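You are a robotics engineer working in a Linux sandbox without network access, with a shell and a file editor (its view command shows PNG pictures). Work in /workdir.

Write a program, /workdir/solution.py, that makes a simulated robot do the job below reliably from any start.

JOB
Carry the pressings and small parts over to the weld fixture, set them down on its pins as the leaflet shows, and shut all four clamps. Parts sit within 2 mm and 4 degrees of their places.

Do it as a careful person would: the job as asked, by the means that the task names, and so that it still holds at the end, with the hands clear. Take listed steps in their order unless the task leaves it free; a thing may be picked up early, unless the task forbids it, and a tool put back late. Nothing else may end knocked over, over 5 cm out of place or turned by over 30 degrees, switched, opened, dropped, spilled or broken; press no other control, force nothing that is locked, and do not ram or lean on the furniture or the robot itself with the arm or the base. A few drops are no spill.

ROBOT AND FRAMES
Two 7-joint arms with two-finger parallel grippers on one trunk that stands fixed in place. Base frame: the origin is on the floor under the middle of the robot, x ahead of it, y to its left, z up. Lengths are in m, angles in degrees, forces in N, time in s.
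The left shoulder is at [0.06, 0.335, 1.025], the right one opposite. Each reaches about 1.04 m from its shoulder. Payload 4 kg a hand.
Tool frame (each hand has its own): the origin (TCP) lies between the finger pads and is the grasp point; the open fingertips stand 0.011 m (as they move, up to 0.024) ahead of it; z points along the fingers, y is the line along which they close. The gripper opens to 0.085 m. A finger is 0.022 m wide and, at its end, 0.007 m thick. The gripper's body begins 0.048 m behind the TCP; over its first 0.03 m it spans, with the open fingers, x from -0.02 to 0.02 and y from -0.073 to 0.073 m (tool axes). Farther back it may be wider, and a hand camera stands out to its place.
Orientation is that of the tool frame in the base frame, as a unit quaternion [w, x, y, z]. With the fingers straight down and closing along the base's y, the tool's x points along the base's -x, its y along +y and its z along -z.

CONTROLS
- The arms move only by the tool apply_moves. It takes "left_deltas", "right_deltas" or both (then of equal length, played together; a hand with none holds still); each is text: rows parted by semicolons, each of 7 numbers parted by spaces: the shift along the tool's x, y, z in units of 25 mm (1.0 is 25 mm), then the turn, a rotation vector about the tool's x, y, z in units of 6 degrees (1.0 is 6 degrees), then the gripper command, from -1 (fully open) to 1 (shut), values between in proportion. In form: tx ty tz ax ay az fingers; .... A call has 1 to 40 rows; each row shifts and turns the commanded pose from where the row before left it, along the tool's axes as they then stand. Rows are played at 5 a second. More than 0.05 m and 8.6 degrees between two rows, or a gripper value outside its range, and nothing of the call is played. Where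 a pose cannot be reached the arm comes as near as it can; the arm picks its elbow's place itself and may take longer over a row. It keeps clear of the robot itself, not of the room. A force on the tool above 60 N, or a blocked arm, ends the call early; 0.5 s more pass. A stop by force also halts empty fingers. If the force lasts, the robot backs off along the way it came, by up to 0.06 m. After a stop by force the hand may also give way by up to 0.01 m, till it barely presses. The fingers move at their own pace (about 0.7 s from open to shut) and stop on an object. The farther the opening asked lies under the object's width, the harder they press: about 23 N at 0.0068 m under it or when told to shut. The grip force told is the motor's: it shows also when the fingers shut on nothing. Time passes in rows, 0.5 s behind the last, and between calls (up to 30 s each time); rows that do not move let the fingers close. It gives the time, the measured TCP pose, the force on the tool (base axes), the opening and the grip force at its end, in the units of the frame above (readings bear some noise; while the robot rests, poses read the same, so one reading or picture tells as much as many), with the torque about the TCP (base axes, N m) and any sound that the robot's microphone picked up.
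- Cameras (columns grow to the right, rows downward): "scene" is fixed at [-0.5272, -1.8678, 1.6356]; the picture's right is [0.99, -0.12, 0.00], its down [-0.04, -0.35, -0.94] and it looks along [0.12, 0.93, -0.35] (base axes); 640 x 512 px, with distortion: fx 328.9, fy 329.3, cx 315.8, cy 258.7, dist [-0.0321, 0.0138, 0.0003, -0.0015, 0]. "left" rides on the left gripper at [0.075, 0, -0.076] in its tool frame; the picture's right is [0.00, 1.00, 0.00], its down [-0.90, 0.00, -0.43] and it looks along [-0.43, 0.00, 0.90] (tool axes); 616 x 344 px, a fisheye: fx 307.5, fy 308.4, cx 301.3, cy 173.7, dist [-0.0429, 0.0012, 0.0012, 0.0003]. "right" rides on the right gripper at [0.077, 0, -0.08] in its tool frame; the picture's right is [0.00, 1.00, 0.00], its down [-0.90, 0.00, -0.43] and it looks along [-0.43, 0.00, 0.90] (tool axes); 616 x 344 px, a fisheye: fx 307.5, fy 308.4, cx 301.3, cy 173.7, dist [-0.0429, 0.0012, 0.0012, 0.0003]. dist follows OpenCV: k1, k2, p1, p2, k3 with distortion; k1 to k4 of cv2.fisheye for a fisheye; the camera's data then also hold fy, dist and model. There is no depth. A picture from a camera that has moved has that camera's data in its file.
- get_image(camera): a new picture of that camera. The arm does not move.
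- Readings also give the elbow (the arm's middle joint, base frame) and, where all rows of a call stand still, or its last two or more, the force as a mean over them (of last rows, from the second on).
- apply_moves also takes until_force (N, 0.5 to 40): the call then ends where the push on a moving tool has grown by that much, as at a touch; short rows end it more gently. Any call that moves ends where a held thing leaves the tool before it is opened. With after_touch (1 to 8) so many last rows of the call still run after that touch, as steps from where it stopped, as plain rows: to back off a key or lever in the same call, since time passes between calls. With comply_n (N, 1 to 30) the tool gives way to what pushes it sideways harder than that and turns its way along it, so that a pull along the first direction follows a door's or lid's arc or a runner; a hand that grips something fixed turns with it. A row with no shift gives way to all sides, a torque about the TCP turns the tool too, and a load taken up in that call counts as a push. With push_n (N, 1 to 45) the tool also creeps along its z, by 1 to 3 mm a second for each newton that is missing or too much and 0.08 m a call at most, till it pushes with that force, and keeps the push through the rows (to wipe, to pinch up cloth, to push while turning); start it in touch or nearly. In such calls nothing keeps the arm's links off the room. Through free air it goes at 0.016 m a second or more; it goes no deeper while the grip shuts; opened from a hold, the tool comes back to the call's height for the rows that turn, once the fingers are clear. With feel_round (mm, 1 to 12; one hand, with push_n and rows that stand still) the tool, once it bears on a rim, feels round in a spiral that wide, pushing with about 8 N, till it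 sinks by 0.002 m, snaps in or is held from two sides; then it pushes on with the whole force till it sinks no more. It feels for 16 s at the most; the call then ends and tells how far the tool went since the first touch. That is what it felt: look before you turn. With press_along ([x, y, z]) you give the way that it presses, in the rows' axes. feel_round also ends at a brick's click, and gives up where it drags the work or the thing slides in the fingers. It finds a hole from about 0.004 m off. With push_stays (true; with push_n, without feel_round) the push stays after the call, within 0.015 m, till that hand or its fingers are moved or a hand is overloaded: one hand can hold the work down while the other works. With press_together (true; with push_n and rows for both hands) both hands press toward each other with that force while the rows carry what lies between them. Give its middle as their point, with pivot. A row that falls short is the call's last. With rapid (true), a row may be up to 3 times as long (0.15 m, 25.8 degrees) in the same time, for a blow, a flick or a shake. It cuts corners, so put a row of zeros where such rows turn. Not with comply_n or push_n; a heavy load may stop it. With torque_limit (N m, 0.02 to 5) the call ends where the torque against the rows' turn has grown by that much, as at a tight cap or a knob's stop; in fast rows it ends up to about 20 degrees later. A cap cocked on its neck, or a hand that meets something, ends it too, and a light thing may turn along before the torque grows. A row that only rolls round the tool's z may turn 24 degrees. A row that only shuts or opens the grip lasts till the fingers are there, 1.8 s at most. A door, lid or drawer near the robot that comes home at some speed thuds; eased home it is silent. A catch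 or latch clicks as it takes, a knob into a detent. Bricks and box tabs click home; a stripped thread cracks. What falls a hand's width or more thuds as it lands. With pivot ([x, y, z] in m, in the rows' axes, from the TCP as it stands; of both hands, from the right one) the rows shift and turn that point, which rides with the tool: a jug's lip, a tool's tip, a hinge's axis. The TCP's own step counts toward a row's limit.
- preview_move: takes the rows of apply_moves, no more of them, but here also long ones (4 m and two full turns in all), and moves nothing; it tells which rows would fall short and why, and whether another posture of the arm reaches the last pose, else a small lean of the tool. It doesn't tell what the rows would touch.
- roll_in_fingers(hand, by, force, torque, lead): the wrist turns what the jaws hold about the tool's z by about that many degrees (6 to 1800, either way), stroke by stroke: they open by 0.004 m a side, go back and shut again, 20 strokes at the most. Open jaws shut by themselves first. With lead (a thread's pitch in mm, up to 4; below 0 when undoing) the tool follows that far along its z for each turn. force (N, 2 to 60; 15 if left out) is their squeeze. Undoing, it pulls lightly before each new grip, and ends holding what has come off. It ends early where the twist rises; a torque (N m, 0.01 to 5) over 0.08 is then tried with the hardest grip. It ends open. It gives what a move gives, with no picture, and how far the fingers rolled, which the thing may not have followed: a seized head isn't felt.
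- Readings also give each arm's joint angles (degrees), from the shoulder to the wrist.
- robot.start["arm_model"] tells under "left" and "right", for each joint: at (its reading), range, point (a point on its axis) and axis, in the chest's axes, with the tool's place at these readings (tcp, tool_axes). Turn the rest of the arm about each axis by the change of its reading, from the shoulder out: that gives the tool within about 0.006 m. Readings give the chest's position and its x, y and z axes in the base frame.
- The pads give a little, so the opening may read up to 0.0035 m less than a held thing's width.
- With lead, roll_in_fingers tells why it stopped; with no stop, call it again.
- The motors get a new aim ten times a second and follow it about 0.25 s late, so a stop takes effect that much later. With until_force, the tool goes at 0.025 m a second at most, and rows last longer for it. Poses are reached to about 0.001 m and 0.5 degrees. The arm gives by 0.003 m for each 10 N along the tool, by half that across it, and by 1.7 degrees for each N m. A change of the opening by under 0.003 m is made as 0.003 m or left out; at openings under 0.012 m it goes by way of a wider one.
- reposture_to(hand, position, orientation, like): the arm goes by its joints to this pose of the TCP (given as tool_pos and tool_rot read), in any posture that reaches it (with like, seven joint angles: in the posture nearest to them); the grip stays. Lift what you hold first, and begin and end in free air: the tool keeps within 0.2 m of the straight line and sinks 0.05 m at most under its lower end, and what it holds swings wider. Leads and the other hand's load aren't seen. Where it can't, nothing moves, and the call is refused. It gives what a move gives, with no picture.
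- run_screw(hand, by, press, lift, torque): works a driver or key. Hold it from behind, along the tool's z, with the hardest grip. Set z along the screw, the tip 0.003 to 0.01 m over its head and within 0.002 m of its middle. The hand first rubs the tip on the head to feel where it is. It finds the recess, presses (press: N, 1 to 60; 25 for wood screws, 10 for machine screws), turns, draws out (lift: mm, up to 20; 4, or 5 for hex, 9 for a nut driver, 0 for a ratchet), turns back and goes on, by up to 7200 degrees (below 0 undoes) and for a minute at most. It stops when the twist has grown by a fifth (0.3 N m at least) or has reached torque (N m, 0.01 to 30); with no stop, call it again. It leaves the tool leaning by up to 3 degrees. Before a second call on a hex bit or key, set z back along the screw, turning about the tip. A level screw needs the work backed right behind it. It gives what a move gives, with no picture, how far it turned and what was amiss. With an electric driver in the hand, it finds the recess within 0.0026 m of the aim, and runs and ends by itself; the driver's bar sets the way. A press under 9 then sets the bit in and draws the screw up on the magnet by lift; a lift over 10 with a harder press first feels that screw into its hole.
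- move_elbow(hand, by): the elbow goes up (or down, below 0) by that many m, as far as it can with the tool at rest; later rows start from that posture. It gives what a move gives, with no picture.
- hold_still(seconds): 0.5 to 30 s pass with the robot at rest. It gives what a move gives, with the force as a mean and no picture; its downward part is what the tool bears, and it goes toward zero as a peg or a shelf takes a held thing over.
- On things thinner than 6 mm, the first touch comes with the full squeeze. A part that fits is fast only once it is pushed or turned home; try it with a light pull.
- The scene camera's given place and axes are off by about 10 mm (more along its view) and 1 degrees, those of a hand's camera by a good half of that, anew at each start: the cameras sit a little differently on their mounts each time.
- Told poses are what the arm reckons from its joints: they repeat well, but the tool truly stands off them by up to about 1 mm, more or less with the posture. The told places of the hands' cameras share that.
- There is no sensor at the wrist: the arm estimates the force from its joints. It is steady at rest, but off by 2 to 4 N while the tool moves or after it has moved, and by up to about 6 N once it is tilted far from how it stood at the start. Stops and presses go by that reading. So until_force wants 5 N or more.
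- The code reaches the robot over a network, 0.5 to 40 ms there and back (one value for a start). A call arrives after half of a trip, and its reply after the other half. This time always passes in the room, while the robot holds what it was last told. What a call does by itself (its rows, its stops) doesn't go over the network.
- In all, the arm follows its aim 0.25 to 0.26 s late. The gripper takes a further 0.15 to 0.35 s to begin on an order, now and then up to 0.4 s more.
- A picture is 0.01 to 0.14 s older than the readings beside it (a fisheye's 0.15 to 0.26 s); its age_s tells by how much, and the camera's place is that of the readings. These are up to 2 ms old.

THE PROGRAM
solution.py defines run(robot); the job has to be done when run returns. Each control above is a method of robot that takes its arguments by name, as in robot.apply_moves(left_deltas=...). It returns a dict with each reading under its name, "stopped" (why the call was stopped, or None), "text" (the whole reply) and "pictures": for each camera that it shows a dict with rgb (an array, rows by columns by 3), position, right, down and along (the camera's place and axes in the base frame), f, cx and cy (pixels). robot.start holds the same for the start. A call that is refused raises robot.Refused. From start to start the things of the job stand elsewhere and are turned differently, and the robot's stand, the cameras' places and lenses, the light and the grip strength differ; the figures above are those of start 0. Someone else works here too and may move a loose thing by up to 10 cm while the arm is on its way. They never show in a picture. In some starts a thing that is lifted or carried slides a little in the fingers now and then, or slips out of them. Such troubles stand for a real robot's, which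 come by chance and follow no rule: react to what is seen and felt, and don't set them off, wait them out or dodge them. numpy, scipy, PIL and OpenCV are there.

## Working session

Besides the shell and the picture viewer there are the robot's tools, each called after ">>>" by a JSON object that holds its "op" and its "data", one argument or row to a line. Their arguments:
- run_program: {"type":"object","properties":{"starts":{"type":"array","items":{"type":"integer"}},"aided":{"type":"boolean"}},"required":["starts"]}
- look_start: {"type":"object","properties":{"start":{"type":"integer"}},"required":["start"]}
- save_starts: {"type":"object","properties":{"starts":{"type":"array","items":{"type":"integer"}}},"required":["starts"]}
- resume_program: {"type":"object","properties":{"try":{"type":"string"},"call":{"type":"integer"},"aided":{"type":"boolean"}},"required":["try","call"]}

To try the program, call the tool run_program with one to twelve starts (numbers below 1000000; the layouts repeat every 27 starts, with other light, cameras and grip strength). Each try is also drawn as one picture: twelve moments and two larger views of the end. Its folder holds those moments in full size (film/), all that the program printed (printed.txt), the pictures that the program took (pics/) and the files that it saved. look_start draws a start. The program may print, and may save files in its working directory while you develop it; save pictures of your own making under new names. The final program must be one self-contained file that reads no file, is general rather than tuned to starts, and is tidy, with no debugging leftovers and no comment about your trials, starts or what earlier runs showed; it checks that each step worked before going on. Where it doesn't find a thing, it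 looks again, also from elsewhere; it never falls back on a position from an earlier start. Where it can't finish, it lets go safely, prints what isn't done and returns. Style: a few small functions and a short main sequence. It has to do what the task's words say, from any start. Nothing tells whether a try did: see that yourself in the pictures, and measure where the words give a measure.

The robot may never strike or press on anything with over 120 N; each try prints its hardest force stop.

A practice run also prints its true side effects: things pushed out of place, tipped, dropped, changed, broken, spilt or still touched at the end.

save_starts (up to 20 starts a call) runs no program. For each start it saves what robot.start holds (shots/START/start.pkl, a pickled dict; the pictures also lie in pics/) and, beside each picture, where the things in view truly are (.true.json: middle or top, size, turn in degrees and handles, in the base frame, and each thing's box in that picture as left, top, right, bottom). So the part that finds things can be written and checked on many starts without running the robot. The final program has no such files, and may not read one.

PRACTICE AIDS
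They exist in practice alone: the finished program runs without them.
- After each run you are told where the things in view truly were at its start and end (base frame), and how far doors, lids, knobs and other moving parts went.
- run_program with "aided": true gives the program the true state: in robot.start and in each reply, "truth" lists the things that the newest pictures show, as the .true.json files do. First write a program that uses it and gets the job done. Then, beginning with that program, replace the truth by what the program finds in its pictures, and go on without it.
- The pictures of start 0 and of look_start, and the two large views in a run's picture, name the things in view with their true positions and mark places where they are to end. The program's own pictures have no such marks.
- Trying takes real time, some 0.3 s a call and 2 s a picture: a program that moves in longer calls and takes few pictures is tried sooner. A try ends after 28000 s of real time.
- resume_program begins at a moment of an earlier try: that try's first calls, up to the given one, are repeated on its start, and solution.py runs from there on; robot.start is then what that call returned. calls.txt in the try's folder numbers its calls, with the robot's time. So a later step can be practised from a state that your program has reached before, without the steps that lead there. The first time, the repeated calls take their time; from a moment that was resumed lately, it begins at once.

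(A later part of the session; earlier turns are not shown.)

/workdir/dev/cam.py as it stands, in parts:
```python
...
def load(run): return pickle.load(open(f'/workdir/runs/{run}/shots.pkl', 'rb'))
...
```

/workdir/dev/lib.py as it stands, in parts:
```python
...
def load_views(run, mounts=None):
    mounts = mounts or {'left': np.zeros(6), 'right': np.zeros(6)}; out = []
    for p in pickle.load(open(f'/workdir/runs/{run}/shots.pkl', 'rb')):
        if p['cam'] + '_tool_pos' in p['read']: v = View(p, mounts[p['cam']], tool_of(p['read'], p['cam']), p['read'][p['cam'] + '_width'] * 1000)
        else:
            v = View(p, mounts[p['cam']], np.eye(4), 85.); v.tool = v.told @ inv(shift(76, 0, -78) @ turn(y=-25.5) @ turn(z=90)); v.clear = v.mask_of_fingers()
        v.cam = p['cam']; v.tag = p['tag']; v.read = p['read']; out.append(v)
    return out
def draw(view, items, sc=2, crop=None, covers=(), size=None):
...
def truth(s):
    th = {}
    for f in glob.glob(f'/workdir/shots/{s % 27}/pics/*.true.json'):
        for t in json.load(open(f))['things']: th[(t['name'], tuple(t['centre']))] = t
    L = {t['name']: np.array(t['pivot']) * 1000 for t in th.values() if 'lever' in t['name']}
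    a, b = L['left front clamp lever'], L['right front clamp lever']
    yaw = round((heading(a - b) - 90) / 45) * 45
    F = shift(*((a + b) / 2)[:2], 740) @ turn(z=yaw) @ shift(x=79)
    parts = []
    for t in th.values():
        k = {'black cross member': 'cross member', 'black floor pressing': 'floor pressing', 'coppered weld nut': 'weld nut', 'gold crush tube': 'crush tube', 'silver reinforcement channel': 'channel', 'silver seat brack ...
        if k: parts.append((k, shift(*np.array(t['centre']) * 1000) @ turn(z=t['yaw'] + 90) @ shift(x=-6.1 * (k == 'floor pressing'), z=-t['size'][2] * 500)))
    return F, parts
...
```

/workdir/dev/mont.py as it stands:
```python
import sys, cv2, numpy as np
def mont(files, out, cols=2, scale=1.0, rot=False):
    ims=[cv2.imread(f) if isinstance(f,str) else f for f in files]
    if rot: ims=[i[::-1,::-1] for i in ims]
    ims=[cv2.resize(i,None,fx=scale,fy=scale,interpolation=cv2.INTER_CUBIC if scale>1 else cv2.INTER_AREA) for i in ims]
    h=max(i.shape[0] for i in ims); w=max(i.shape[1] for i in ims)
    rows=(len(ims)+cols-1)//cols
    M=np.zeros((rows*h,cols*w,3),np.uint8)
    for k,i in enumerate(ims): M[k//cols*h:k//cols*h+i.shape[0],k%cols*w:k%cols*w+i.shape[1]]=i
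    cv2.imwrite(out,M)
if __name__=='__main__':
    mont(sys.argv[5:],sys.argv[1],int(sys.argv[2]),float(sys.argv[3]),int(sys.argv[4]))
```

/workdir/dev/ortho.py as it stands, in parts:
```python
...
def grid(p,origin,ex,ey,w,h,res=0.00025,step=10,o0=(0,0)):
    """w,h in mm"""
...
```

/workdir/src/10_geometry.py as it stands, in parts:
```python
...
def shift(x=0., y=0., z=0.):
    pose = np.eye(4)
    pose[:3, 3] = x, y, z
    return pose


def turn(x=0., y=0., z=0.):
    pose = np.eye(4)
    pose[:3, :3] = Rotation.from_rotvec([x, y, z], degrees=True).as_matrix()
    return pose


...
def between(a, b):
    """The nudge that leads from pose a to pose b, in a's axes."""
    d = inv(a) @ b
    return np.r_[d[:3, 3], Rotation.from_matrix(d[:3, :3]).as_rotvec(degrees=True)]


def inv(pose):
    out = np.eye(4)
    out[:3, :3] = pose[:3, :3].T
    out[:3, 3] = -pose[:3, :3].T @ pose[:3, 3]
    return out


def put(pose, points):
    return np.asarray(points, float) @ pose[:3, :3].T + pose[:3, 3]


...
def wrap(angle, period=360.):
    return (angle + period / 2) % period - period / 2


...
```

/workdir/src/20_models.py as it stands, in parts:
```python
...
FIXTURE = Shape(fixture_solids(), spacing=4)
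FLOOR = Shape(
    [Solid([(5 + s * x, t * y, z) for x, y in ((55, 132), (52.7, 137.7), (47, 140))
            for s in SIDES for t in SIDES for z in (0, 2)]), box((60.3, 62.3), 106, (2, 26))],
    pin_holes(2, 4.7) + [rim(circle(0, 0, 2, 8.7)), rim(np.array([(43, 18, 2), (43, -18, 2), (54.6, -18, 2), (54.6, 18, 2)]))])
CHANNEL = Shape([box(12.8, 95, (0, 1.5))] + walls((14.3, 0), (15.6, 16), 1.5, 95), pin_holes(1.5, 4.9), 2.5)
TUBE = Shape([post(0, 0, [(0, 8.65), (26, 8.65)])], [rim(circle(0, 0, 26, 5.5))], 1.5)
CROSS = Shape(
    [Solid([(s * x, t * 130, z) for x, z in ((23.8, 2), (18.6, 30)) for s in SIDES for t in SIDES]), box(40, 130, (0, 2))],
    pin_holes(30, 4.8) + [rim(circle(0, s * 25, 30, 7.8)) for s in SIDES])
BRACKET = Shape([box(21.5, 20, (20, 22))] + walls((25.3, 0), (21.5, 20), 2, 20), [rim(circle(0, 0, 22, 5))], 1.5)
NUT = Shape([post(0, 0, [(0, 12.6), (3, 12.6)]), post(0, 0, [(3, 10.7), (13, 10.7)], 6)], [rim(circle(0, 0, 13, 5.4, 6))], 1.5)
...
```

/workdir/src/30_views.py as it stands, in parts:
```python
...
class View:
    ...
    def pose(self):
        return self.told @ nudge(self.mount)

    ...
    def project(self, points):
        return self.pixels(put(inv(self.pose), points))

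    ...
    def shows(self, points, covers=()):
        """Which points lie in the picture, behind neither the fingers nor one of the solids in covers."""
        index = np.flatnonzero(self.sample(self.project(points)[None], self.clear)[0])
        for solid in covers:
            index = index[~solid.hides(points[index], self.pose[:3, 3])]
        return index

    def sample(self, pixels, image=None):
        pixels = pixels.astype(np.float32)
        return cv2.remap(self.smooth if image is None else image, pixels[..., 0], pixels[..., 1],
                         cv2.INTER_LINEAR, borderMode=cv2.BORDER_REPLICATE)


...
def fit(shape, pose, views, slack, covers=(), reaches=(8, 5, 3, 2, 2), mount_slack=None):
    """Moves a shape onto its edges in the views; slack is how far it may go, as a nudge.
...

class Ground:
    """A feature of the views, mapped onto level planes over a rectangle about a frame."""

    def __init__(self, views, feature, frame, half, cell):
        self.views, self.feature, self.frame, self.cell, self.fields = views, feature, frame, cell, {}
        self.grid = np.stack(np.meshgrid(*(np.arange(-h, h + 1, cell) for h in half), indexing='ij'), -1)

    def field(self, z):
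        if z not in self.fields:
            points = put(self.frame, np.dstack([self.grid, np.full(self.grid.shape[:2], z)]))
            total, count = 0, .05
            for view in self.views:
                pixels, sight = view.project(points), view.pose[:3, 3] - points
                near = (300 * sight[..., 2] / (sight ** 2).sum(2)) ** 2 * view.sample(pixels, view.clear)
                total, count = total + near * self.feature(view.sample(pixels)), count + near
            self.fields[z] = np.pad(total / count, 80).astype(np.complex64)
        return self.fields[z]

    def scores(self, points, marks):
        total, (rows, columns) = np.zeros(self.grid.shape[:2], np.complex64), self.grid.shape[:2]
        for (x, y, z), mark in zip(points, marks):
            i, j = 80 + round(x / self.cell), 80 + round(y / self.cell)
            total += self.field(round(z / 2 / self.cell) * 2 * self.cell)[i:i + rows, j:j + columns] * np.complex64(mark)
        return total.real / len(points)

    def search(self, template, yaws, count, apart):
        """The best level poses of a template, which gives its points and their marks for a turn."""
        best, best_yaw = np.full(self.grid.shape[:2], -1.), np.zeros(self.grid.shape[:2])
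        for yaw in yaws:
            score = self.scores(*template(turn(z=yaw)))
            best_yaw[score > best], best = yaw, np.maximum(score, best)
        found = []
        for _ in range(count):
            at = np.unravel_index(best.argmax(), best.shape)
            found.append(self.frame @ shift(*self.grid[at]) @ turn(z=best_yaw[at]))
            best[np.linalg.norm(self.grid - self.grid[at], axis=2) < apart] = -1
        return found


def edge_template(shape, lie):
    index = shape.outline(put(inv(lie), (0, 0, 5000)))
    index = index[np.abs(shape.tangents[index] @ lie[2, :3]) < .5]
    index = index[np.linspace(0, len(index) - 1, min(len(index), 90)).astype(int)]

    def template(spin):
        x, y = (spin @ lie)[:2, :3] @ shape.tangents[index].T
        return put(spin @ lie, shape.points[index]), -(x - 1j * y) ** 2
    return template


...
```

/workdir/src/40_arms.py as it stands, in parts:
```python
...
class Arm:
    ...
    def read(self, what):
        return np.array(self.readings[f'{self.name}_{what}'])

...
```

View /tmp/m.png

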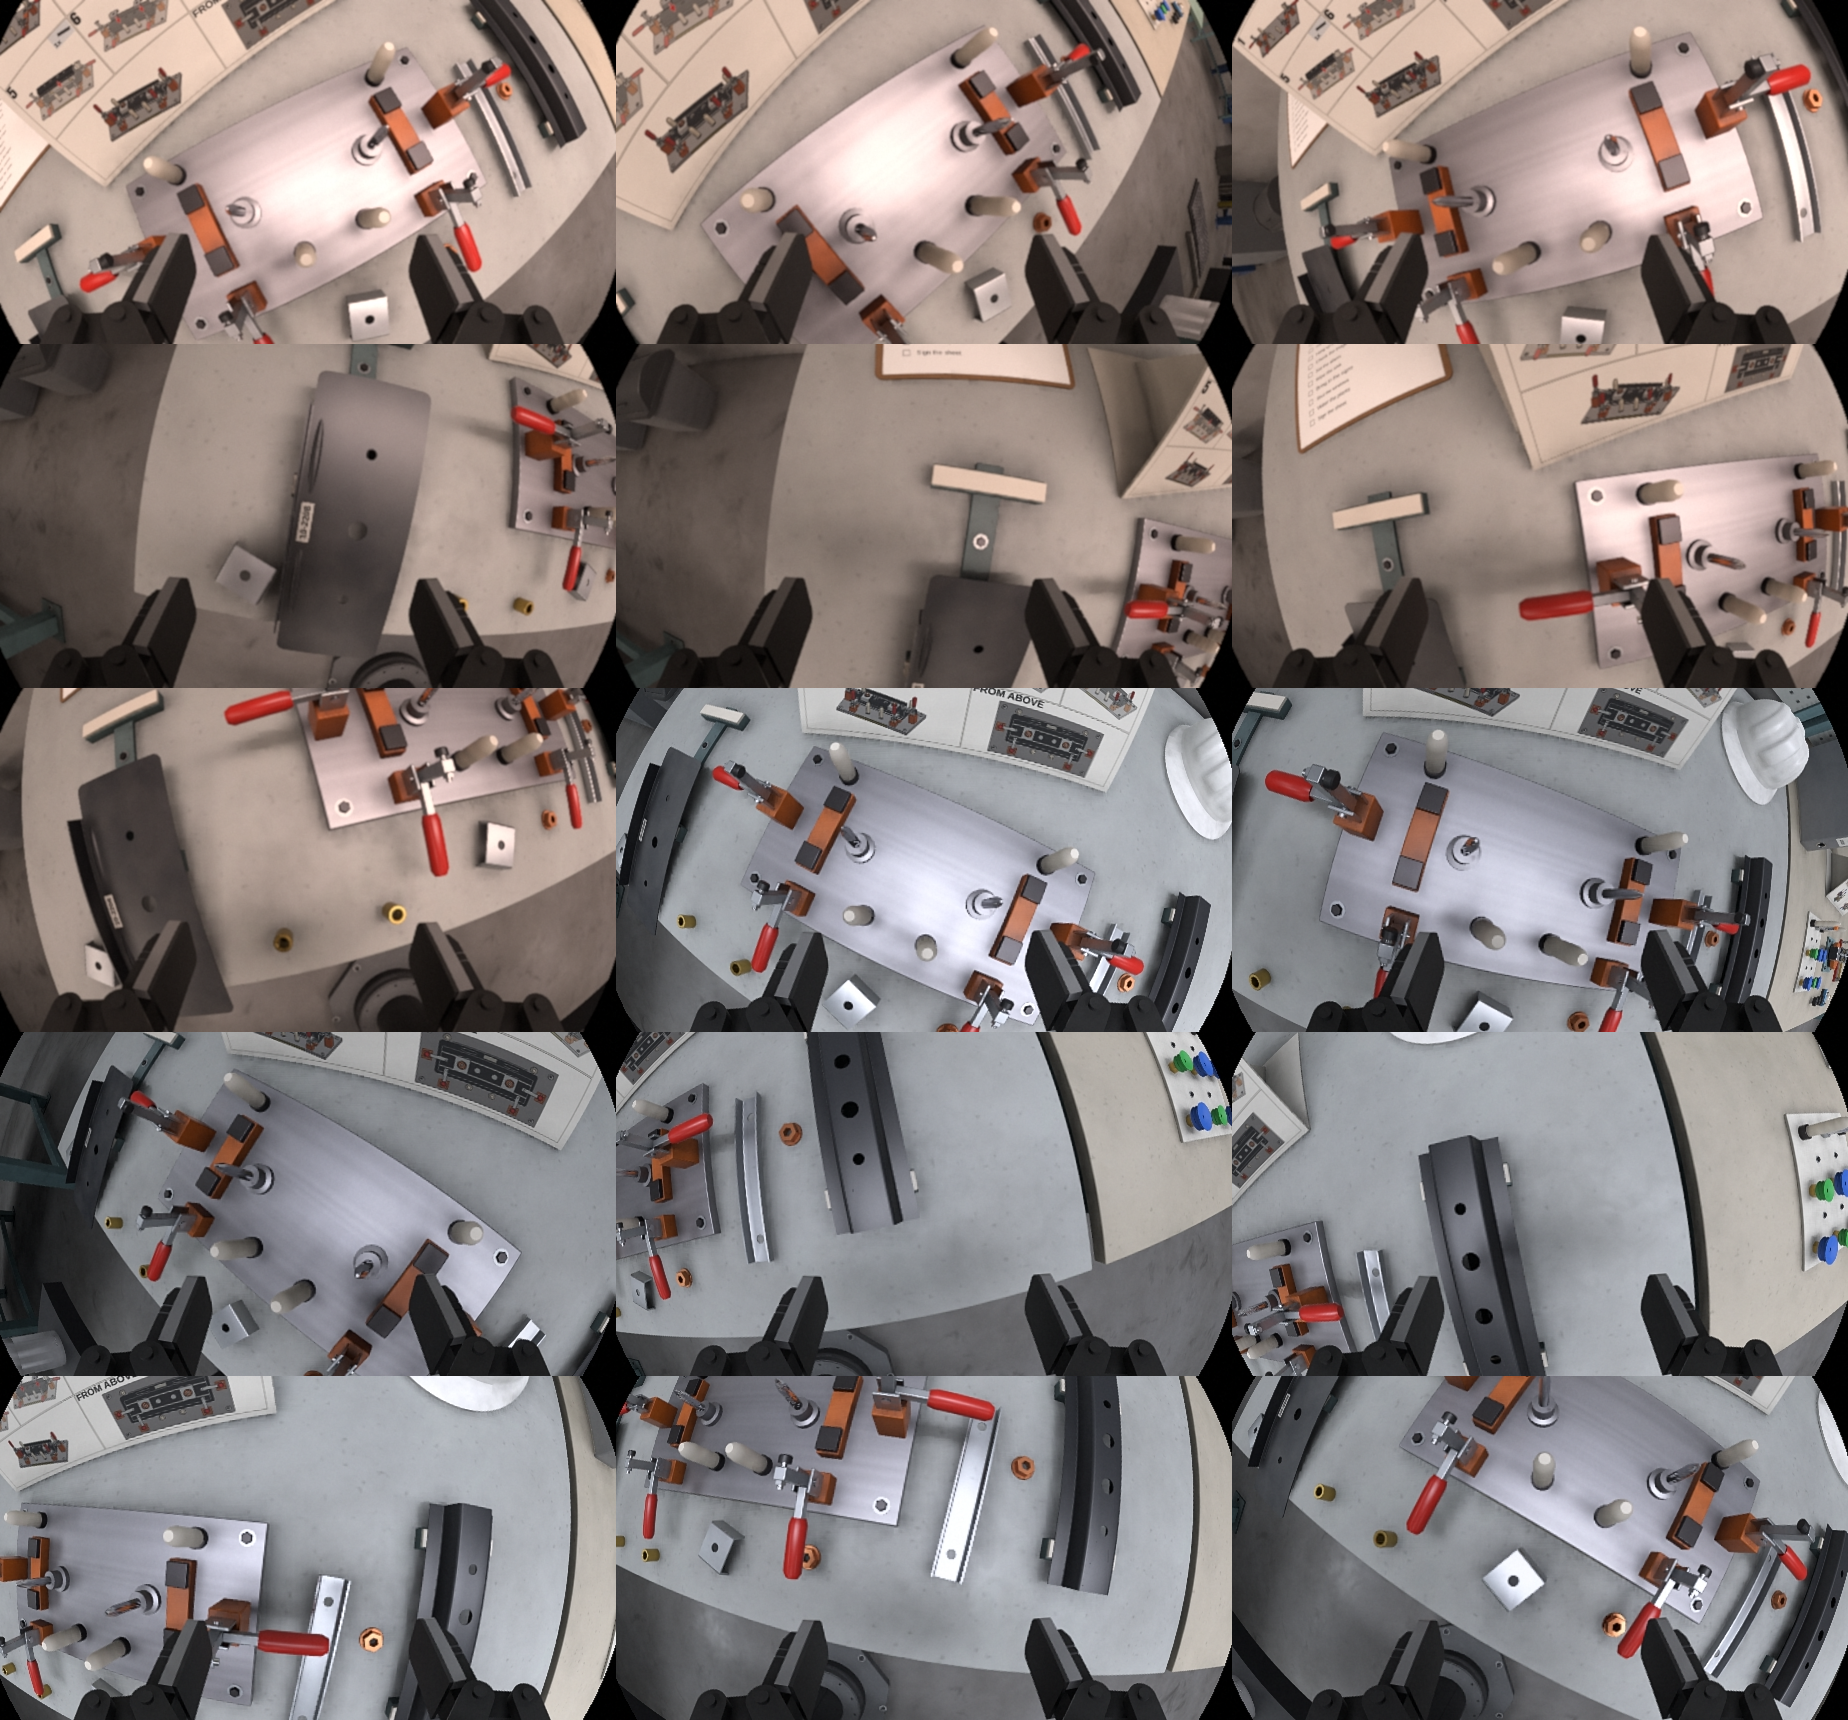

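```bash
cd /workdir && cat > dev/t1.py <<'EOF'
exec(open('/workdir/dev/lib.py').read())
import time
np.set_printoptions(precision=2, suppress=True, linewidth=200)
d = pickle.load(open('shots/0/start.pkl','rb'))
print([ (j['range']) for j in d['arm_model']['left']['joints']] if 'joints' in d['arm_model']['left'] else d['arm_model']['left'])
out={}
for s in (0,7,11):
    mounts={'left':np.zeros(6),'right':np.zeros(6)}
    V=load_views(f'008_start{s}',mounts)
    FT,_=truth(s)
    for h in ('left','right'):
        W=[v for v in V if v.cam==h and v.tag=='cal']
        t=time.time()
        F0=Ground(W,warm_patches,FT@shift(7,-9),(40,40),2).search(paint_template,np.arange(-5,5.1,1),1,40)[0]
        print(s,h,'paint',between(FT,F0),round(time.time()-t,1))
        rng=np.random.default_rng(0)
        for k in range(5):
            mounts[h][:]=0 if k==0 else rng.normal(size=6)*[5,5,8,0,0,0]
            t=time.time()
            T,q=fit(FIXTURE,F0,W,[8,8,0,0,0,2],reaches=(14,12,10,8,6,5,4,3,2,2),mount_slack=[6,6,10,.7,.7,.7])
            print('  ',between(FT,T),round(q,2),mounts[h],round(time.time()-t,1))
EOF
python3 dev/t1.py
```

```text
{'at': [2.09, 32.15, -36.74, 71.48, 18.76, 82.18, 143.07], 'range': [[-175.0, 175.0], [-126.0, 126.0], [-175.0, 175.0], [2.0, 145.0], [-175.0, 175.0], [-117.0, 117.0], [-175.0, 175.0]], 'point': [[0.06, 0.33, -0.1284], [0.0602, 0.3354, 0.0], [0.1723, 0.3377, 0.1781], [0.2808, 0.3286, 0.3583], [0.4422, 0.1993, 0.3321], [0.5259, 0.1359, 0.3177], [0.526, 0.1358, 0.1503]], 'axis': [[0.0, 0.0, -1.0], [0.0365, 0.9993, 0.0], [0.5318, -0.0194, 0.8467], [0.5354, 0.7824, -0.3183], [0.7911, -0.5965, -0.1354], [0.602, 0.7985, 0.0004], [0.0007, 0.0, -1.0]], 'slides': [False, False, False, False, False, False, False], 'tcp': [0.5261, 0.1358, 0.0082], 'tool_axes':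 [[-1.0, 0.0016, -0.0007], [0.0016, 1.0, 0.0], [0.0007, 0.0, -1.0]]}Traceback (most recent call last):
  File "/workdir/dev/t1.py", line 14, in <module>
    F0=Ground(W,warm_patches,FT@shift(7,-9),(40,40),2).search(paint_template,np.arange(-5,5.1,1),1,40)[0]
       ~~~~~~~~~~~~~~~~~~~~~~~~~~~~~~~~~~~~~~~~~~~~~~~~~~~~~~^^^^^^^^^^^^^^^^^^^^^^^^^^^^^^^^^^^^^^^^^
  File "/workdir/src/30_views.py", line 171, in search
    score = self.scores(*template(turn(z=yaw)))
  File "/workdir/src/30_views.py", line 164, in scores
    total += self.field(round(z / 2 / self.cell) * 2 * self.cell)[i:i + rows, j:j + columns] * np.complex64(mark)
ValueError: operands could not be broadcast together with shapes (41,41) (0,41) (41,41) 
```

```bash
cd /workdir && python3 - <<'EOF'
s=open('src/30_views.py').read()
a=s.index('class Ground:'); b=s.index('def edge_template')
s=s[:a]+'''class Ground:
    """A feature of the views, mapped onto level planes about a frame, for a search within a rectangle."""

    def __init__(self, views, feature, frame, half, cell, border):
        self.views, self.feature, self.frame, self.cell, self.fields = views, feature, frame, cell, {}
        self.border = b = int(border / cell)
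        self.cells = np.stack(np.meshgrid(*(np.arange(-h - b * cell, h + b * cell + 1, cell) for h in half), indexing='ij'), -1)
        self.grid = self.cells[b:-b, b:-b]

    def field(self, z):
        if z not in self.fields:
            points = put(self.frame, np.dstack([self.cells, np.full(self.cells.shape[:2], z)]))
            total, count = 0, .05
            for view in self.views:
                pixels, sight = view.project(points), view.pose[:3, 3] - points
                near = (300 * sight[..., 2] / (sight ** 2).sum(2)) ** 2 * view.sample(pixels, view.clear)
                total, count = total + near * self.feature(view.sample(pixels)), count + near
            self.fields[z] = (total / count).astype(np.complex64)
        return self.fields[z]

    def scores(self, points, marks):
        total, (rows, columns) = np.zeros(self.grid.shape[:2], np.complex64), self.grid.shape[:2]
        for (x, y, z), mark in zip(points, marks):
            i, j = self.border + round(x / self.cell), self.border + round(y / self.cell)
            total += self.field(round(z / 2 / self.cell) * 2 * self.cell)[i:i + rows, j:j + columns] * np.complex64(mark)
        return total.real / len(points)

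    def search(self, template, yaws, count, apart):
        """The best level poses of a template, which gives its points and their marks for a turn."""
        best, best_yaw = np.full(self.grid.shape[:2], -1.), np.zeros(self.grid.shape[:2])
        for yaw in yaws:
            score = self.scores(*template(turn(z=yaw)))
            best_yaw[score > best], best = yaw, np.maximum(score, best)
        found = []
        self.last = []
        for _ in range(count):
            at = np.unravel_index(best.argmax(), best.shape)
            found.append(self.frame @ shift(*self.grid[at]) @ turn(z=best_yaw[at]))
            self.last.append(best[at])
            best[np.linalg.norm(self.grid - self.grid[at], axis=2) < apart] = -1
        return found


'''+s[b:]
open('src/30_views.py','w').write(s)
EOF
sed -i 's/(40,40),2)/(40,40),2,270)/; /^d = pickle/d; /^print(\[ (j/d' dev/t1.py; python3 dev/t1.py
```

```text
0 left paint [-3.  7.  0.  0.  0.  0.] 0.3
   [-1.61 -0.58  0.    0.    0.    0.01] 0.75 [ -2.44   0.2  -18.13  -0.15  -0.02  -0.13] 0.7
   [-1.61 -0.58  0.    0.    0.    0.  ] 0.75 [ -2.43   0.22 -18.12  -0.14  -0.02  -0.12] 0.6
   [-1.61 -0.58  0.    0.    0.    0.02] 0.75 [ -2.41   0.21 -18.12  -0.14  -0.03  -0.13] 0.7
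   [-1.6  -0.58  0.    0.    0.    0.01] 0.75 [ -2.45   0.2  -18.12  -0.14  -0.02  -0.12] 0.6
   [-1.61 -0.57  0.    0.    0.    0.01] 0.75 [ -2.44   0.22 -18.12  -0.14  -0.02  -0.12] 0.6
0 right paint [-3.  9.  0.  0.  0.  1.] 0.3
   [-1.17 -2.87  0.    0.    0.    0.37] 0.74 [10.7   1.28 -2.94  0.02  0.11  0.57] 0.6
   [-1.18 -2.88  0.    0.    0.    0.36] 0.74 [10.7   1.29 -2.94  0.02  0.12  0.58] 0.6
   [-1.18 -2.87  0.    0.    0.    0.37] 0.74 [10.69  1.29 -2.94  0.02  0.12  0.58] 0.6
   [-1.19 -2.87  0.    0.    0.    0.36] 0.74 [10.7   1.3  -2.93  0.02  0.11  0.58] 0.6
   [-1.18 -2.87  0.    0.    0.    0.37] 0.74 [10.7   1.29 -2.94  0.02  0.11  0.58] 0.6
7 left paint [ 7. -5.  0.  0.  0. -1.] 0.3
   [-1.58 -0.84  0.    0.    0.   -0.14] 0.76 [ 0.73  5.85 15.33 -0.65  0.27 -0.6 ] 0.6
   [-1.58 -0.86  0.    0.    0.   -0.14] 0.77 [ 0.75  5.85 15.32 -0.65  0.27 -0.61] 0.6
   [-1.6  -0.84  0.    0.    0.   -0.14] 0.77 [ 0.74  5.87 15.32 -0.65  0.27 -0.61] 0.6
   [-1.6  -0.84  0.    0.    0.   -0.14] 0.77 [ 0.76  5.87 15.32 -0.65  0.27 -0.61] 0.6
   [-1.59 -0.83  0.    0.    0.   -0.14] 0.77 [ 0.74  5.87 15.33 -0.65  0.27 -0.61] 0.6
7 right paint [ 3. -3.  0.  0.  0.  0.] 0.3
   [-1.6  -1.45  0.    0.    0.    0.05] 0.77 [-2.15  3.3  -3.89 -0.33 -0.05  0.03] 0.6
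   [-1.6  -1.45  0.    0.    0.    0.05] 0.77 [-2.14  3.3  -3.89 -0.33 -0.05  0.03] 0.7
   [-1.6  -1.45  0.    0.    0.    0.05] 0.77 [-2.14  3.3  -3.89 -0.33 -0.05  0.03] 0.6
   [-1.6  -1.45  0.    0.    0.    0.05] 0.77 [-2.15  3.3  -3.89 -0.33 -0.05  0.03] 0.6
   [-1.61 -1.45  0.    0.    0.    0.05] 0.77 [-2.15  3.31 -3.89 -0.33 -0.05  0.03] 0.6
11 left paint [ 1. -5.  0.  0.  0.  0.] 0.3
   [-1.    0.85  0.    0.    0.   -0.27] 0.72 [-2.32  0.83  5.14 -0.38  0.29 -0.12] 0.6
   [-0.98  0.85  0.    0.    0.   -0.27] 0.72 [-2.33  0.81  5.15 -0.38  0.29 -0.12] 0.6
   [-1.    0.84  0.    0.    0.   -0.26] 0.72 [-2.32  0.81  5.14 -0.38  0.29 -0.13] 0.6
   [-0.99  0.84  0.    0.    0.   -0.27] 0.72 [-2.33  0.8   5.15 -0.38  0.3  -0.11] 0.6
   [-1.02  0.86  0.    0.    0.   -0.28] 0.72 [-2.32  0.85  5.15 -0.38  0.29 -0.11] 0.6
11 right paint [-5. -7.  0.  0.  0. -1.] 0.3
   [-2.49 -1.81  0.    0.    0.    0.13] 0.79 [-3.84 -2.84 -2.47 -0.33 -0.09 -0.1 ] 0.6
   [-2.49 -1.81  0.    0.    0.    0.13] 0.79 [-3.84 -2.84 -2.48 -0.33 -0.09 -0.1 ] 0.6
   [-2.48 -1.82  0.    0.    0.    0.13] 0.79 [-3.84 -2.83 -2.48 -0.33 -0.09 -0.11] 0.6
   [-2.48 -1.81  0.    0.    0.    0.13] 0.79 [-3.85 -2.85 -2.47 -0.34 -0.09 -0.11] 0.6
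   [-2.49 -1.82  0.    0.    0.    0.13] 0.79 [-3.84 -2.84 -2.48 -0.34 -0.09 -0.11] 0.6
```

```bash
cd /workdir && cat >> dev/lib.py <<'EOF'
import time
np.set_printoptions(precision=2, suppress=True, linewidth=200)
def calibrated(run, s):
    mounts={'left':np.zeros(6),'right':np.zeros(6)}
    V=load_views(run,mounts); FT,parts=truth(s); Fs=[]
    for h in ('left','right'):
        W=[v for v in V if v.cam==h and v.tag=='cal']
        if not W: continue
        F0=Ground(W,warm_patches,FT,(40,40),2,270).search(paint_template,np.arange(-5,5.1,1),1,40)[0]
        T,q=fit(FIXTURE,F0,W,[8,8,0,0,0,2],reaches=(14,12,10,8,6,5,4,3,2,2),mount_slack=[6,6,10,.7,.7,.7]); Fs.append(T)
    return V,Fs[0],parts
EOF
cat > dev/t2.py <<'EOF'
exec(open('/workdir/dev/lib.py').read())
K={'floor pressing':(FLOOR,360,3,24),'channel':(CHANNEL,180,3,0),'cross member':(CROSS,180,3,24),'seat bracket':(BRACKET,180,10,0),'crush tube':(TUBE,1,10,0),'weld nut':(NUT,60,15,0)}
for s in (0,7,11):
    V,F,parts=calibrated(f'008_start{s}',s)
    t=time.time()
    G=Ground(V,edge_directions,F@shift(-40),(230,580),2,170)
    for k,(shape,per,step,z) in K.items():
        t=time.time()
        found=G.search(edge_template(shape,shift(z=z)),np.arange(0,per,step),6,20)
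        print(s,k,round(time.time()-t,1))
        for p,sc in zip(found,G.last):
            p=p@shift(z=z)
            W=[v for v in V if len(v.shows(put(p,[(0,0,10)]))) and np.linalg.norm(v.pose[:3,3]-p[:3,3])<400]
            T,q=fit(shape,p,W,[5,5,0,0,0,5] if z==0 else [5,5,8,5,5,5],reaches=(5,3,2,2)) if W else (p,0)
            e=min((between(P,T) for kk,P in parts if kk==k),key=lambda e:np.linalg.norm(e[:2])); e[5]=wrap(e[5],per)
            print('    %.2f q %.2f n %d'%(sc,q,len(W)),(inv(F)@T)[:3,3].round(),'TRUE' if np.linalg.norm(e[:2])<8 else '', e if np.linalg.norm(e[:2])<30 else '')
EOF
python3 dev/t2.py
```

```text
0 floor pressing 6.6
    0.72 q 0.72 n 3 [ -0. 383.  24.] TRUE [-1.57  1.97  0.03  0.34 -0.78 -0.01]
    0.52 q 0.51 n 3 [-21. 383.  25.]  [-1.77 22.53  0.6  -0.08 -0.73 -0.2 ]
    0.50 q 0.49 n 3 [ 16. 383.  24.]  [ -1.76 -14.62   0.37   0.1   -0.86  -0.1 ]
    0.48 q 0.46 n 3 [-45. 383.  25.]  
    0.47 q 0.37 n 3 [ 56. 383.  24.]  
    0.46 q 0.48 n 3 [-66. 383.  25.]  
0 channel 3.1
    0.81 q 0.69 n 2 [-162. -454.    0.] TRUE [0.62 2.27 0.   0.   0.   1.03]
    0.69 q 0.59 n 2 [-158. -433.    0.]  [  0.88 -18.52   0.     0.     0.     1.13]
    0.68 q 0.55 n 2 [-164. -474.    0.]  [ 0.01 22.85  0.    0.    0.    0.94]
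    0.63 q 0.56 n 2 [-155. -412.    0.]  
    0.60 q 0.49 n 2 [-168. -495.    0.]  
    0.55 q 0.50 n 2 [-152. -394.    0.]  
0 cross member 2.1
    0.68 q 0.64 n 3 [  -2. -386.   23.] TRUE [-1.17  3.08 -0.57  0.47 -0.38  0.18]
    0.50 q 0.46 n 3 [ -27. -386.   24.]  [-1.2  28.06 -0.4   0.46 -0.52  0.25]
    0.49 q 0.42 n 4 [  13. -386.   24.]  [ -1.41 -11.96   0.16  -0.31  -0.68   0.07]
    0.46 q 0.40 n 4 [  41. -386.   24.]  
    0.44 q 0.46 n 3 [ -43. -386.   23.]  
    0.39 q 0.38 n 4 [  63. -386.   24.]  
0 seat bracket 1.4
    0.57 q 0.26 n 4 [  97. -276.    0.] TRUE [-1.07  1.77  0.    0.    0.   -3.89]
    0.55 q 0.72 n 3 [-167.  -92.    0.] TRUE [ 2.57 -1.51  0.    0.    0.   -0.6 ]
    0.41 q 0.40 n 1 [-206. -489.    0.]  
    0.36 q 0.28 n 3 [-112. -388.    0.]  
    0.35 q 0.25 n 2 [-202. -465.    0.]  
    0.34 q 0.22 n 4 [177.  93.   0.]  
0 crush tube 0.1
    0.71 q 0.95 n 2 [-141.  294.    0.] TRUE [-1.31 -1.36  0.    0.    0.   -0.42]
    0.66 q 0.19 n 2 [ 71. 383.   0.]  
    0.60 q 0.16 n 4 [-70. 384.   0.]  
    0.59 q 0.10 n 4 [ 100. -272.    0.]  
    0.57 q 0.25 n 3 [-165.  -91.    0.]  
    0.53 q 0.19 n 4 [ 73. 169.   0.]  
0 weld nut 2.1
    0.65 q 0.40 n 2 [-189. -228.    0.] TRUE [ 1.65  0.53 -0.5   0.    0.   -2.94]
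    0.62 q 0.60 n 5 [ 45. 298.   0.] TRUE [-1.98  1.33 -0.5   0.    0.    0.64]
    0.38 q 0.10 n 8 [-63. -32.   0.]  
    0.37 q 0.36 n 2 [-140.  294.    0.]  
    0.36 q 0.15 n 9 [-64.  37.   0.]  
    0.33 q 0.32 n 1 [-172. -514.    0.]  
7 floor pressing 6.0
    0.78 q 0.80 n 3 [-34. 398.  24.] TRUE [-1.03  2.19 -0.43  0.24 -0.67  0.38]
    0.57 q 0.64 n 1 [ -91. -541.   17.]  
    0.56 q 0.55 n 3 [-59. 396.  24.]  [-1.26 27.39 -0.19  0.01 -0.74  0.31]
    0.56 q 0.55 n 3 [-15. 400.  24.]  [ -0.99 -16.93  -0.31   0.12  -0.77   0.34]
    0.53 q 0.51 n 3 [-91. 393.  24.]  
    0.53 q 0.48 n 2 [  -6. -539.   25.]  
7 channel 3.0
    0.80 q 0.71 n 2 [ -64. -483.    0.] TRUE [-1.99 -1.55  0.   -0.   -0.    0.87]
    0.69 q 0.62 n 2 [ -85. -484.    0.]  [ -1.78 -22.56   0.    -0.    -0.     0.96]
    0.66 q 0.57 n 2 [ -43. -482.    0.]  [-2.54 19.08  0.   -0.   -0.    0.61]
    0.60 q 0.55 n 2 [-103. -485.    0.]  
    0.59 q 0.50 n 2 [ -22. -482.    0.]  
    0.55 q 0.33 n 4 [ -33. -409.    0.]  
7 cross member 2.2
    0.70 q 0.85 n 4 [   1. -384.   25.] TRUE [0.18 1.82 1.03 0.09 0.32 0.01]
    0.53 q 0.62 n 4 [  18. -384.   25.]  [  0.16 -14.92   1.2    0.09   0.61  -0.  ]
    0.52 q 0.66 n 3 [ -49. -384.   25.]  
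    0.52 q 0.65 n 3 [ -21. -384.   25.]  [ 0.17 23.23  1.16  0.48  0.96  0.07]
    0.50 q 0.59 n 4 [  50. -384.   25.]  
    0.44 q 0.60 n 3 [ -64. -384.   26.]  
7 seat bracket 1.3
    0.58 q 0.73 n 4 [  3. 328.   0.] TRUE [-2.26 -1.15  0.   -0.   -0.    0.23]
    0.57 q 0.73 n 2 [ 142. -159.    0.] TRUE [-1.62  1.6   0.    0.    0.    0.11]
    0.37 q 0.39 n 3 [ -53. -446.    0.]  
    0.35 q 0.36 n 4 [ -32. -445.    0.]  
    0.35 q 0.39 n 3 [-109. -386.    0.]  
    0.33 q 0.33 n 3 [ -82. -447.    0.]  
7 crush tube 0.0
    0.75 q 0.71 n 4 [-84. 283.   0.] TRUE [ 1.96 -0.57  0.    0.    0.    0.04]
    0.73 q 0.44 n 2 [-175.   87.    0.] TRUE [ 0.83 -2.21  0.    0.    0.    0.13]
    0.72 q 0.19 n 3 [ 35. 405.   0.]  
    0.67 q 0.22 n 2 [ 140. -159.    0.]  
    0.66 q 0.18 n 4 [ -0. 329.   0.]  
    0.55 q 0.08 n 6 [  70. -166.    0.]  
7 weld nut 2.1
    0.67 q 0.38 n 9 [-142.   15.    0.] TRUE [ 0.56 -1.39 -0.5   0.    0.   -0.14]
    0.56 q 0.47 n 7 [-122.   70.    0.] TRUE [-1.59 -1.45 -0.5   0.    0.   -0.16]
    0.41 q 0.16 n 9 [-63. -41.   0.]  
    0.38 q 0.16 n 9 [-62.  33.   0.]  
    0.36 q 0.22 n 4 [-84. 282.   0.]  
    0.35 q 0.20 n 2 [-177.   80.    0.]  
11 floor pressing 6.0
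    0.49 q 0.48 n 1 [ -82. -539.   20.]  
    0.46 q 0.37 n 1 [  60. -538.   28.]  
    0.46 q 0.45 n 1 [ -68. -538.   24.]  
    0.46 q 0.39 n 2 [  32. -558.    0.]  
    0.46 q 0.37 n 2 [   6. -559.   -2.]  
    0.46 q 0.42 n 1 [ -34. -539.   22.]  
11 channel 2.9
    0.68 q 0.10 n 4 [ -56. -262.    0.]  [-9.9   8.37  0.    0.    0.    0.09]
    0.60 q 0.08 n 4 [ -76. -261.    0.]  [-9.97 28.21  0.    0.    0.   -0.45]
    0.57 q 0.36 n 3 [ -37. -411.    0.]  
    0.56 q 0.09 n 4 [ -92. -260.    0.]  
    0.56 q 0.35 n 3 [ -12. -411.    0.]  
    0.55 q 0.10 n 4 [ -36. -264.    0.]  [ -9.95 -11.74   0.     0.     0.    -0.32]
11 cross member 2.0
    0.72 q 0.85 n 3 [  -0. -385.   24.] TRUE [0.54 3.24 0.48 0.28 0.44 0.2 ]
    0.54 q 0.59 n 4 [  14. -385.   25.]  [  0.54 -11.62   0.79   0.1    0.43   0.16]
    0.54 q 0.66 n 3 [ -23. -385.   25.]  [ 0.49 26.17  0.81  0.33  0.77  0.2 ]
    0.53 q 0.64 n 3 [ -50. -386.   25.]  
    0.52 q 0.58 n 4 [  48. -385.   25.]  
    0.45 q 0.60 n 3 [ -65. -386.   25.]  
11 seat bracket 1.3
    0.62 q 0.41 n 9 [-158.    9.    0.] TRUE [-1.51  1.45  0.    0.    0.   -0.52]
    0.61 q 0.68 n 1 [-187.  475.    0.] TRUE [-0.58  1.6   0.    0.    0.    0.09]
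    0.38 q 0.34 n 3 [-111. -388.    0.]  
    0.34 q 0.20 n 3 [ -64. -379.    0.]  
    0.32 q 0.27 n 3 [ -25. -388.    0.]  
    0.31 q 0.09 n 9 [-120.  -13.    0.]  
11 crush tube 0.0
    0.73 q 0.49 n 2 [-195.  147.    0.] TRUE [-0.81  2.24  0.    0.    0.   -0.23]
    0.66 q 0.22 n 1 [-186.  475.    0.]  
    0.62 q 0.81 n 1 [-193.  255.    0.] TRUE [ 0.77 -1.35  0.    0.    0.   -0.2 ]
    0.57 q 0.07 n 9 [-156.    0.    0.]  
    0.55 q 0.13 n 6 [  67. -172.    0.]  
    0.46 q 0.13 n 7 [ 71. 165.   0.]  
11 weld nut 2.0
    0.61 q 0.19 n 4 [ -24. -314.    0.]  [ -3.95 -12.01  -0.5    0.     0.    -5.63]
    0.46 q 0.47 n 1 [-196.  257.    0.]  
    0.44 q 0.81 n 3 [-149. -107.    0.] TRUE [ 3.15 -0.19 -0.5   0.    0.   -2.39]
    0.43 q 0.25 n 4 [ 41. 390.   0.]  
    0.41 q 0.25 n 2 [-199.  143.    0.]  
    0.38 q 0.15 n 9 [-66. -45.   0.]  
```

```bash
cd /workdir && cat > dev/t3.py <<'EOF'
exec(open('/workdir/dev/lib.py').read())
K={'floor pressing':FLOOR,'channel':CHANNEL,'cross member':CROSS,'seat bracket':BRACKET,'crush tube':TUBE,'weld nut':NUT}
V,F,parts=calibrated('008_start11',11)
print(V[0].mount,V[-1].mount)
mont([draw(V[i],[(K[k],P) for k,P in parts]+[(FIXTURE,F)],1.5) for i in (7,10,12,13,14,6)],'/tmp/m.png',2)
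EOF
python3 dev/t3.py
```

```text
[-2.33  0.84  5.14 -0.38  0.29 -0.12] [-3.85 -2.85 -2.47 -0.34 -0.09 -0.11]
```

View /tmp/m.png

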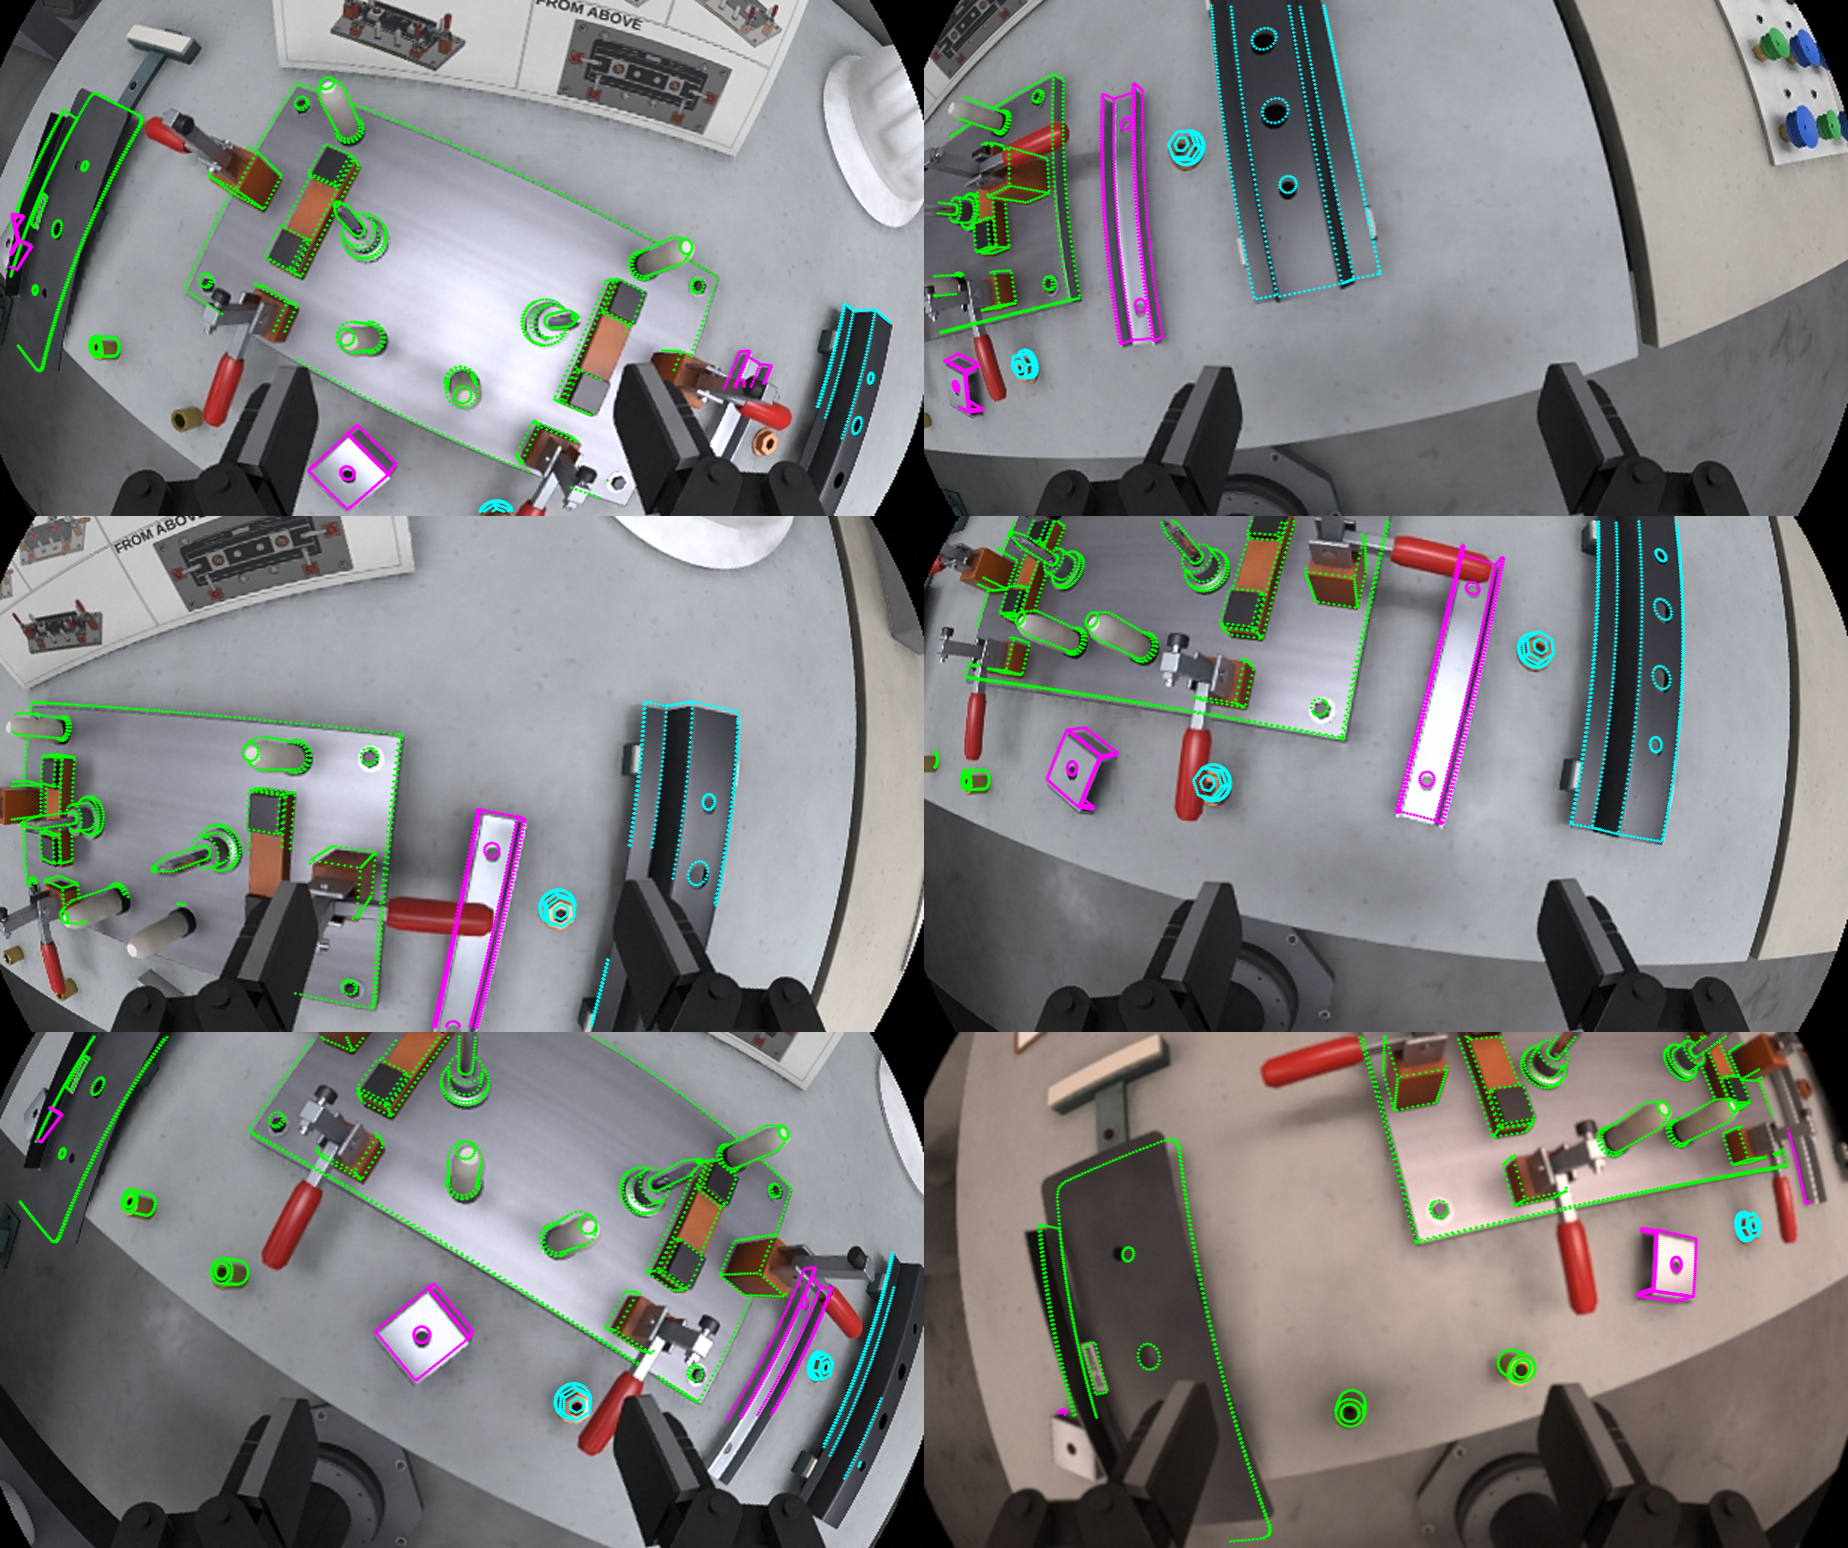

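```bash
cd /workdir && cat > dev/t3.py <<'EOF'
exec(open('/workdir/dev/lib.py').read())
K={'floor pressing':FLOOR,'channel':CHANNEL,'cross member':CROSS,'seat bracket':BRACKET,'crush tube':TUBE,'weld nut':NUT}
V,F,parts=calibrated('008_start11',11)
ch=[P for k,P in parts if k=='channel'][0]
for i,v in enumerate(V):
    T,q=fit(CHANNEL,ch,[v],[5,5,0,0,0,5],reaches=(5,3,2,2)); print(i,between(ch,T),round(q,2),np.linalg.norm(v.pose[:3,3]-ch[:3,3]).round())
G=Ground(V,edge_directions,F@shift(-40,-280),(150,150),1,20)
f=G.field(0); im=np.abs(f); g=G.field(16)
mont([(np.clip(np.abs(x),0,1)*255).astype(np.uint8)[::-1,::-1,None].repeat(3,2) for x in (f,g)],'/tmp/m.png',2,2)
EOF
python3 dev/t3.py
```

```text
0 [ 2.59  1.91  0.    0.    0.   -0.51] 0.63 429.0
1 [ 2.94  1.99  0.    0.    0.   -0.25] 0.64 454.0
2 [ 1.72  1.41  0.    0.    0.   -0.48] 0.55 342.0
3 [0. 0. 0. 0. 0. 0.] 0.0 752.0
4 [0. 0. 0. 0. 0. 0.] 0.0 773.0
5 [0. 0. 0. 0. 0. 0.] 0.0 581.0
6 [ 3.66  3.12  0.    0.    0.   -0.07] 0.92 566.0
7 [-0.82  1.46  0.    0.    0.   -0.63] 0.72 409.0
8 [-0.44  2.71  0.    0.    0.   -0.26] 0.67 452.0
9 [0. 0. 0. 0. 0. 0.] 0.0 359.0
10 [-0.26  3.51  0.    0.    0.   -0.05] 0.73 358.0
11 [ 0.29  3.27  0.    0.    0.   -0.44] 0.78 378.0
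12 [ 0.35  2.85  0.    0.    0.   -0.14] 0.78 329.0
13 [ 0.82  3.11  0.    0.    0.   -0.14] 0.8 316.0
14 [-1.66  3.17  0.    0.    0.    0.2 ] 0.77 407.0
```

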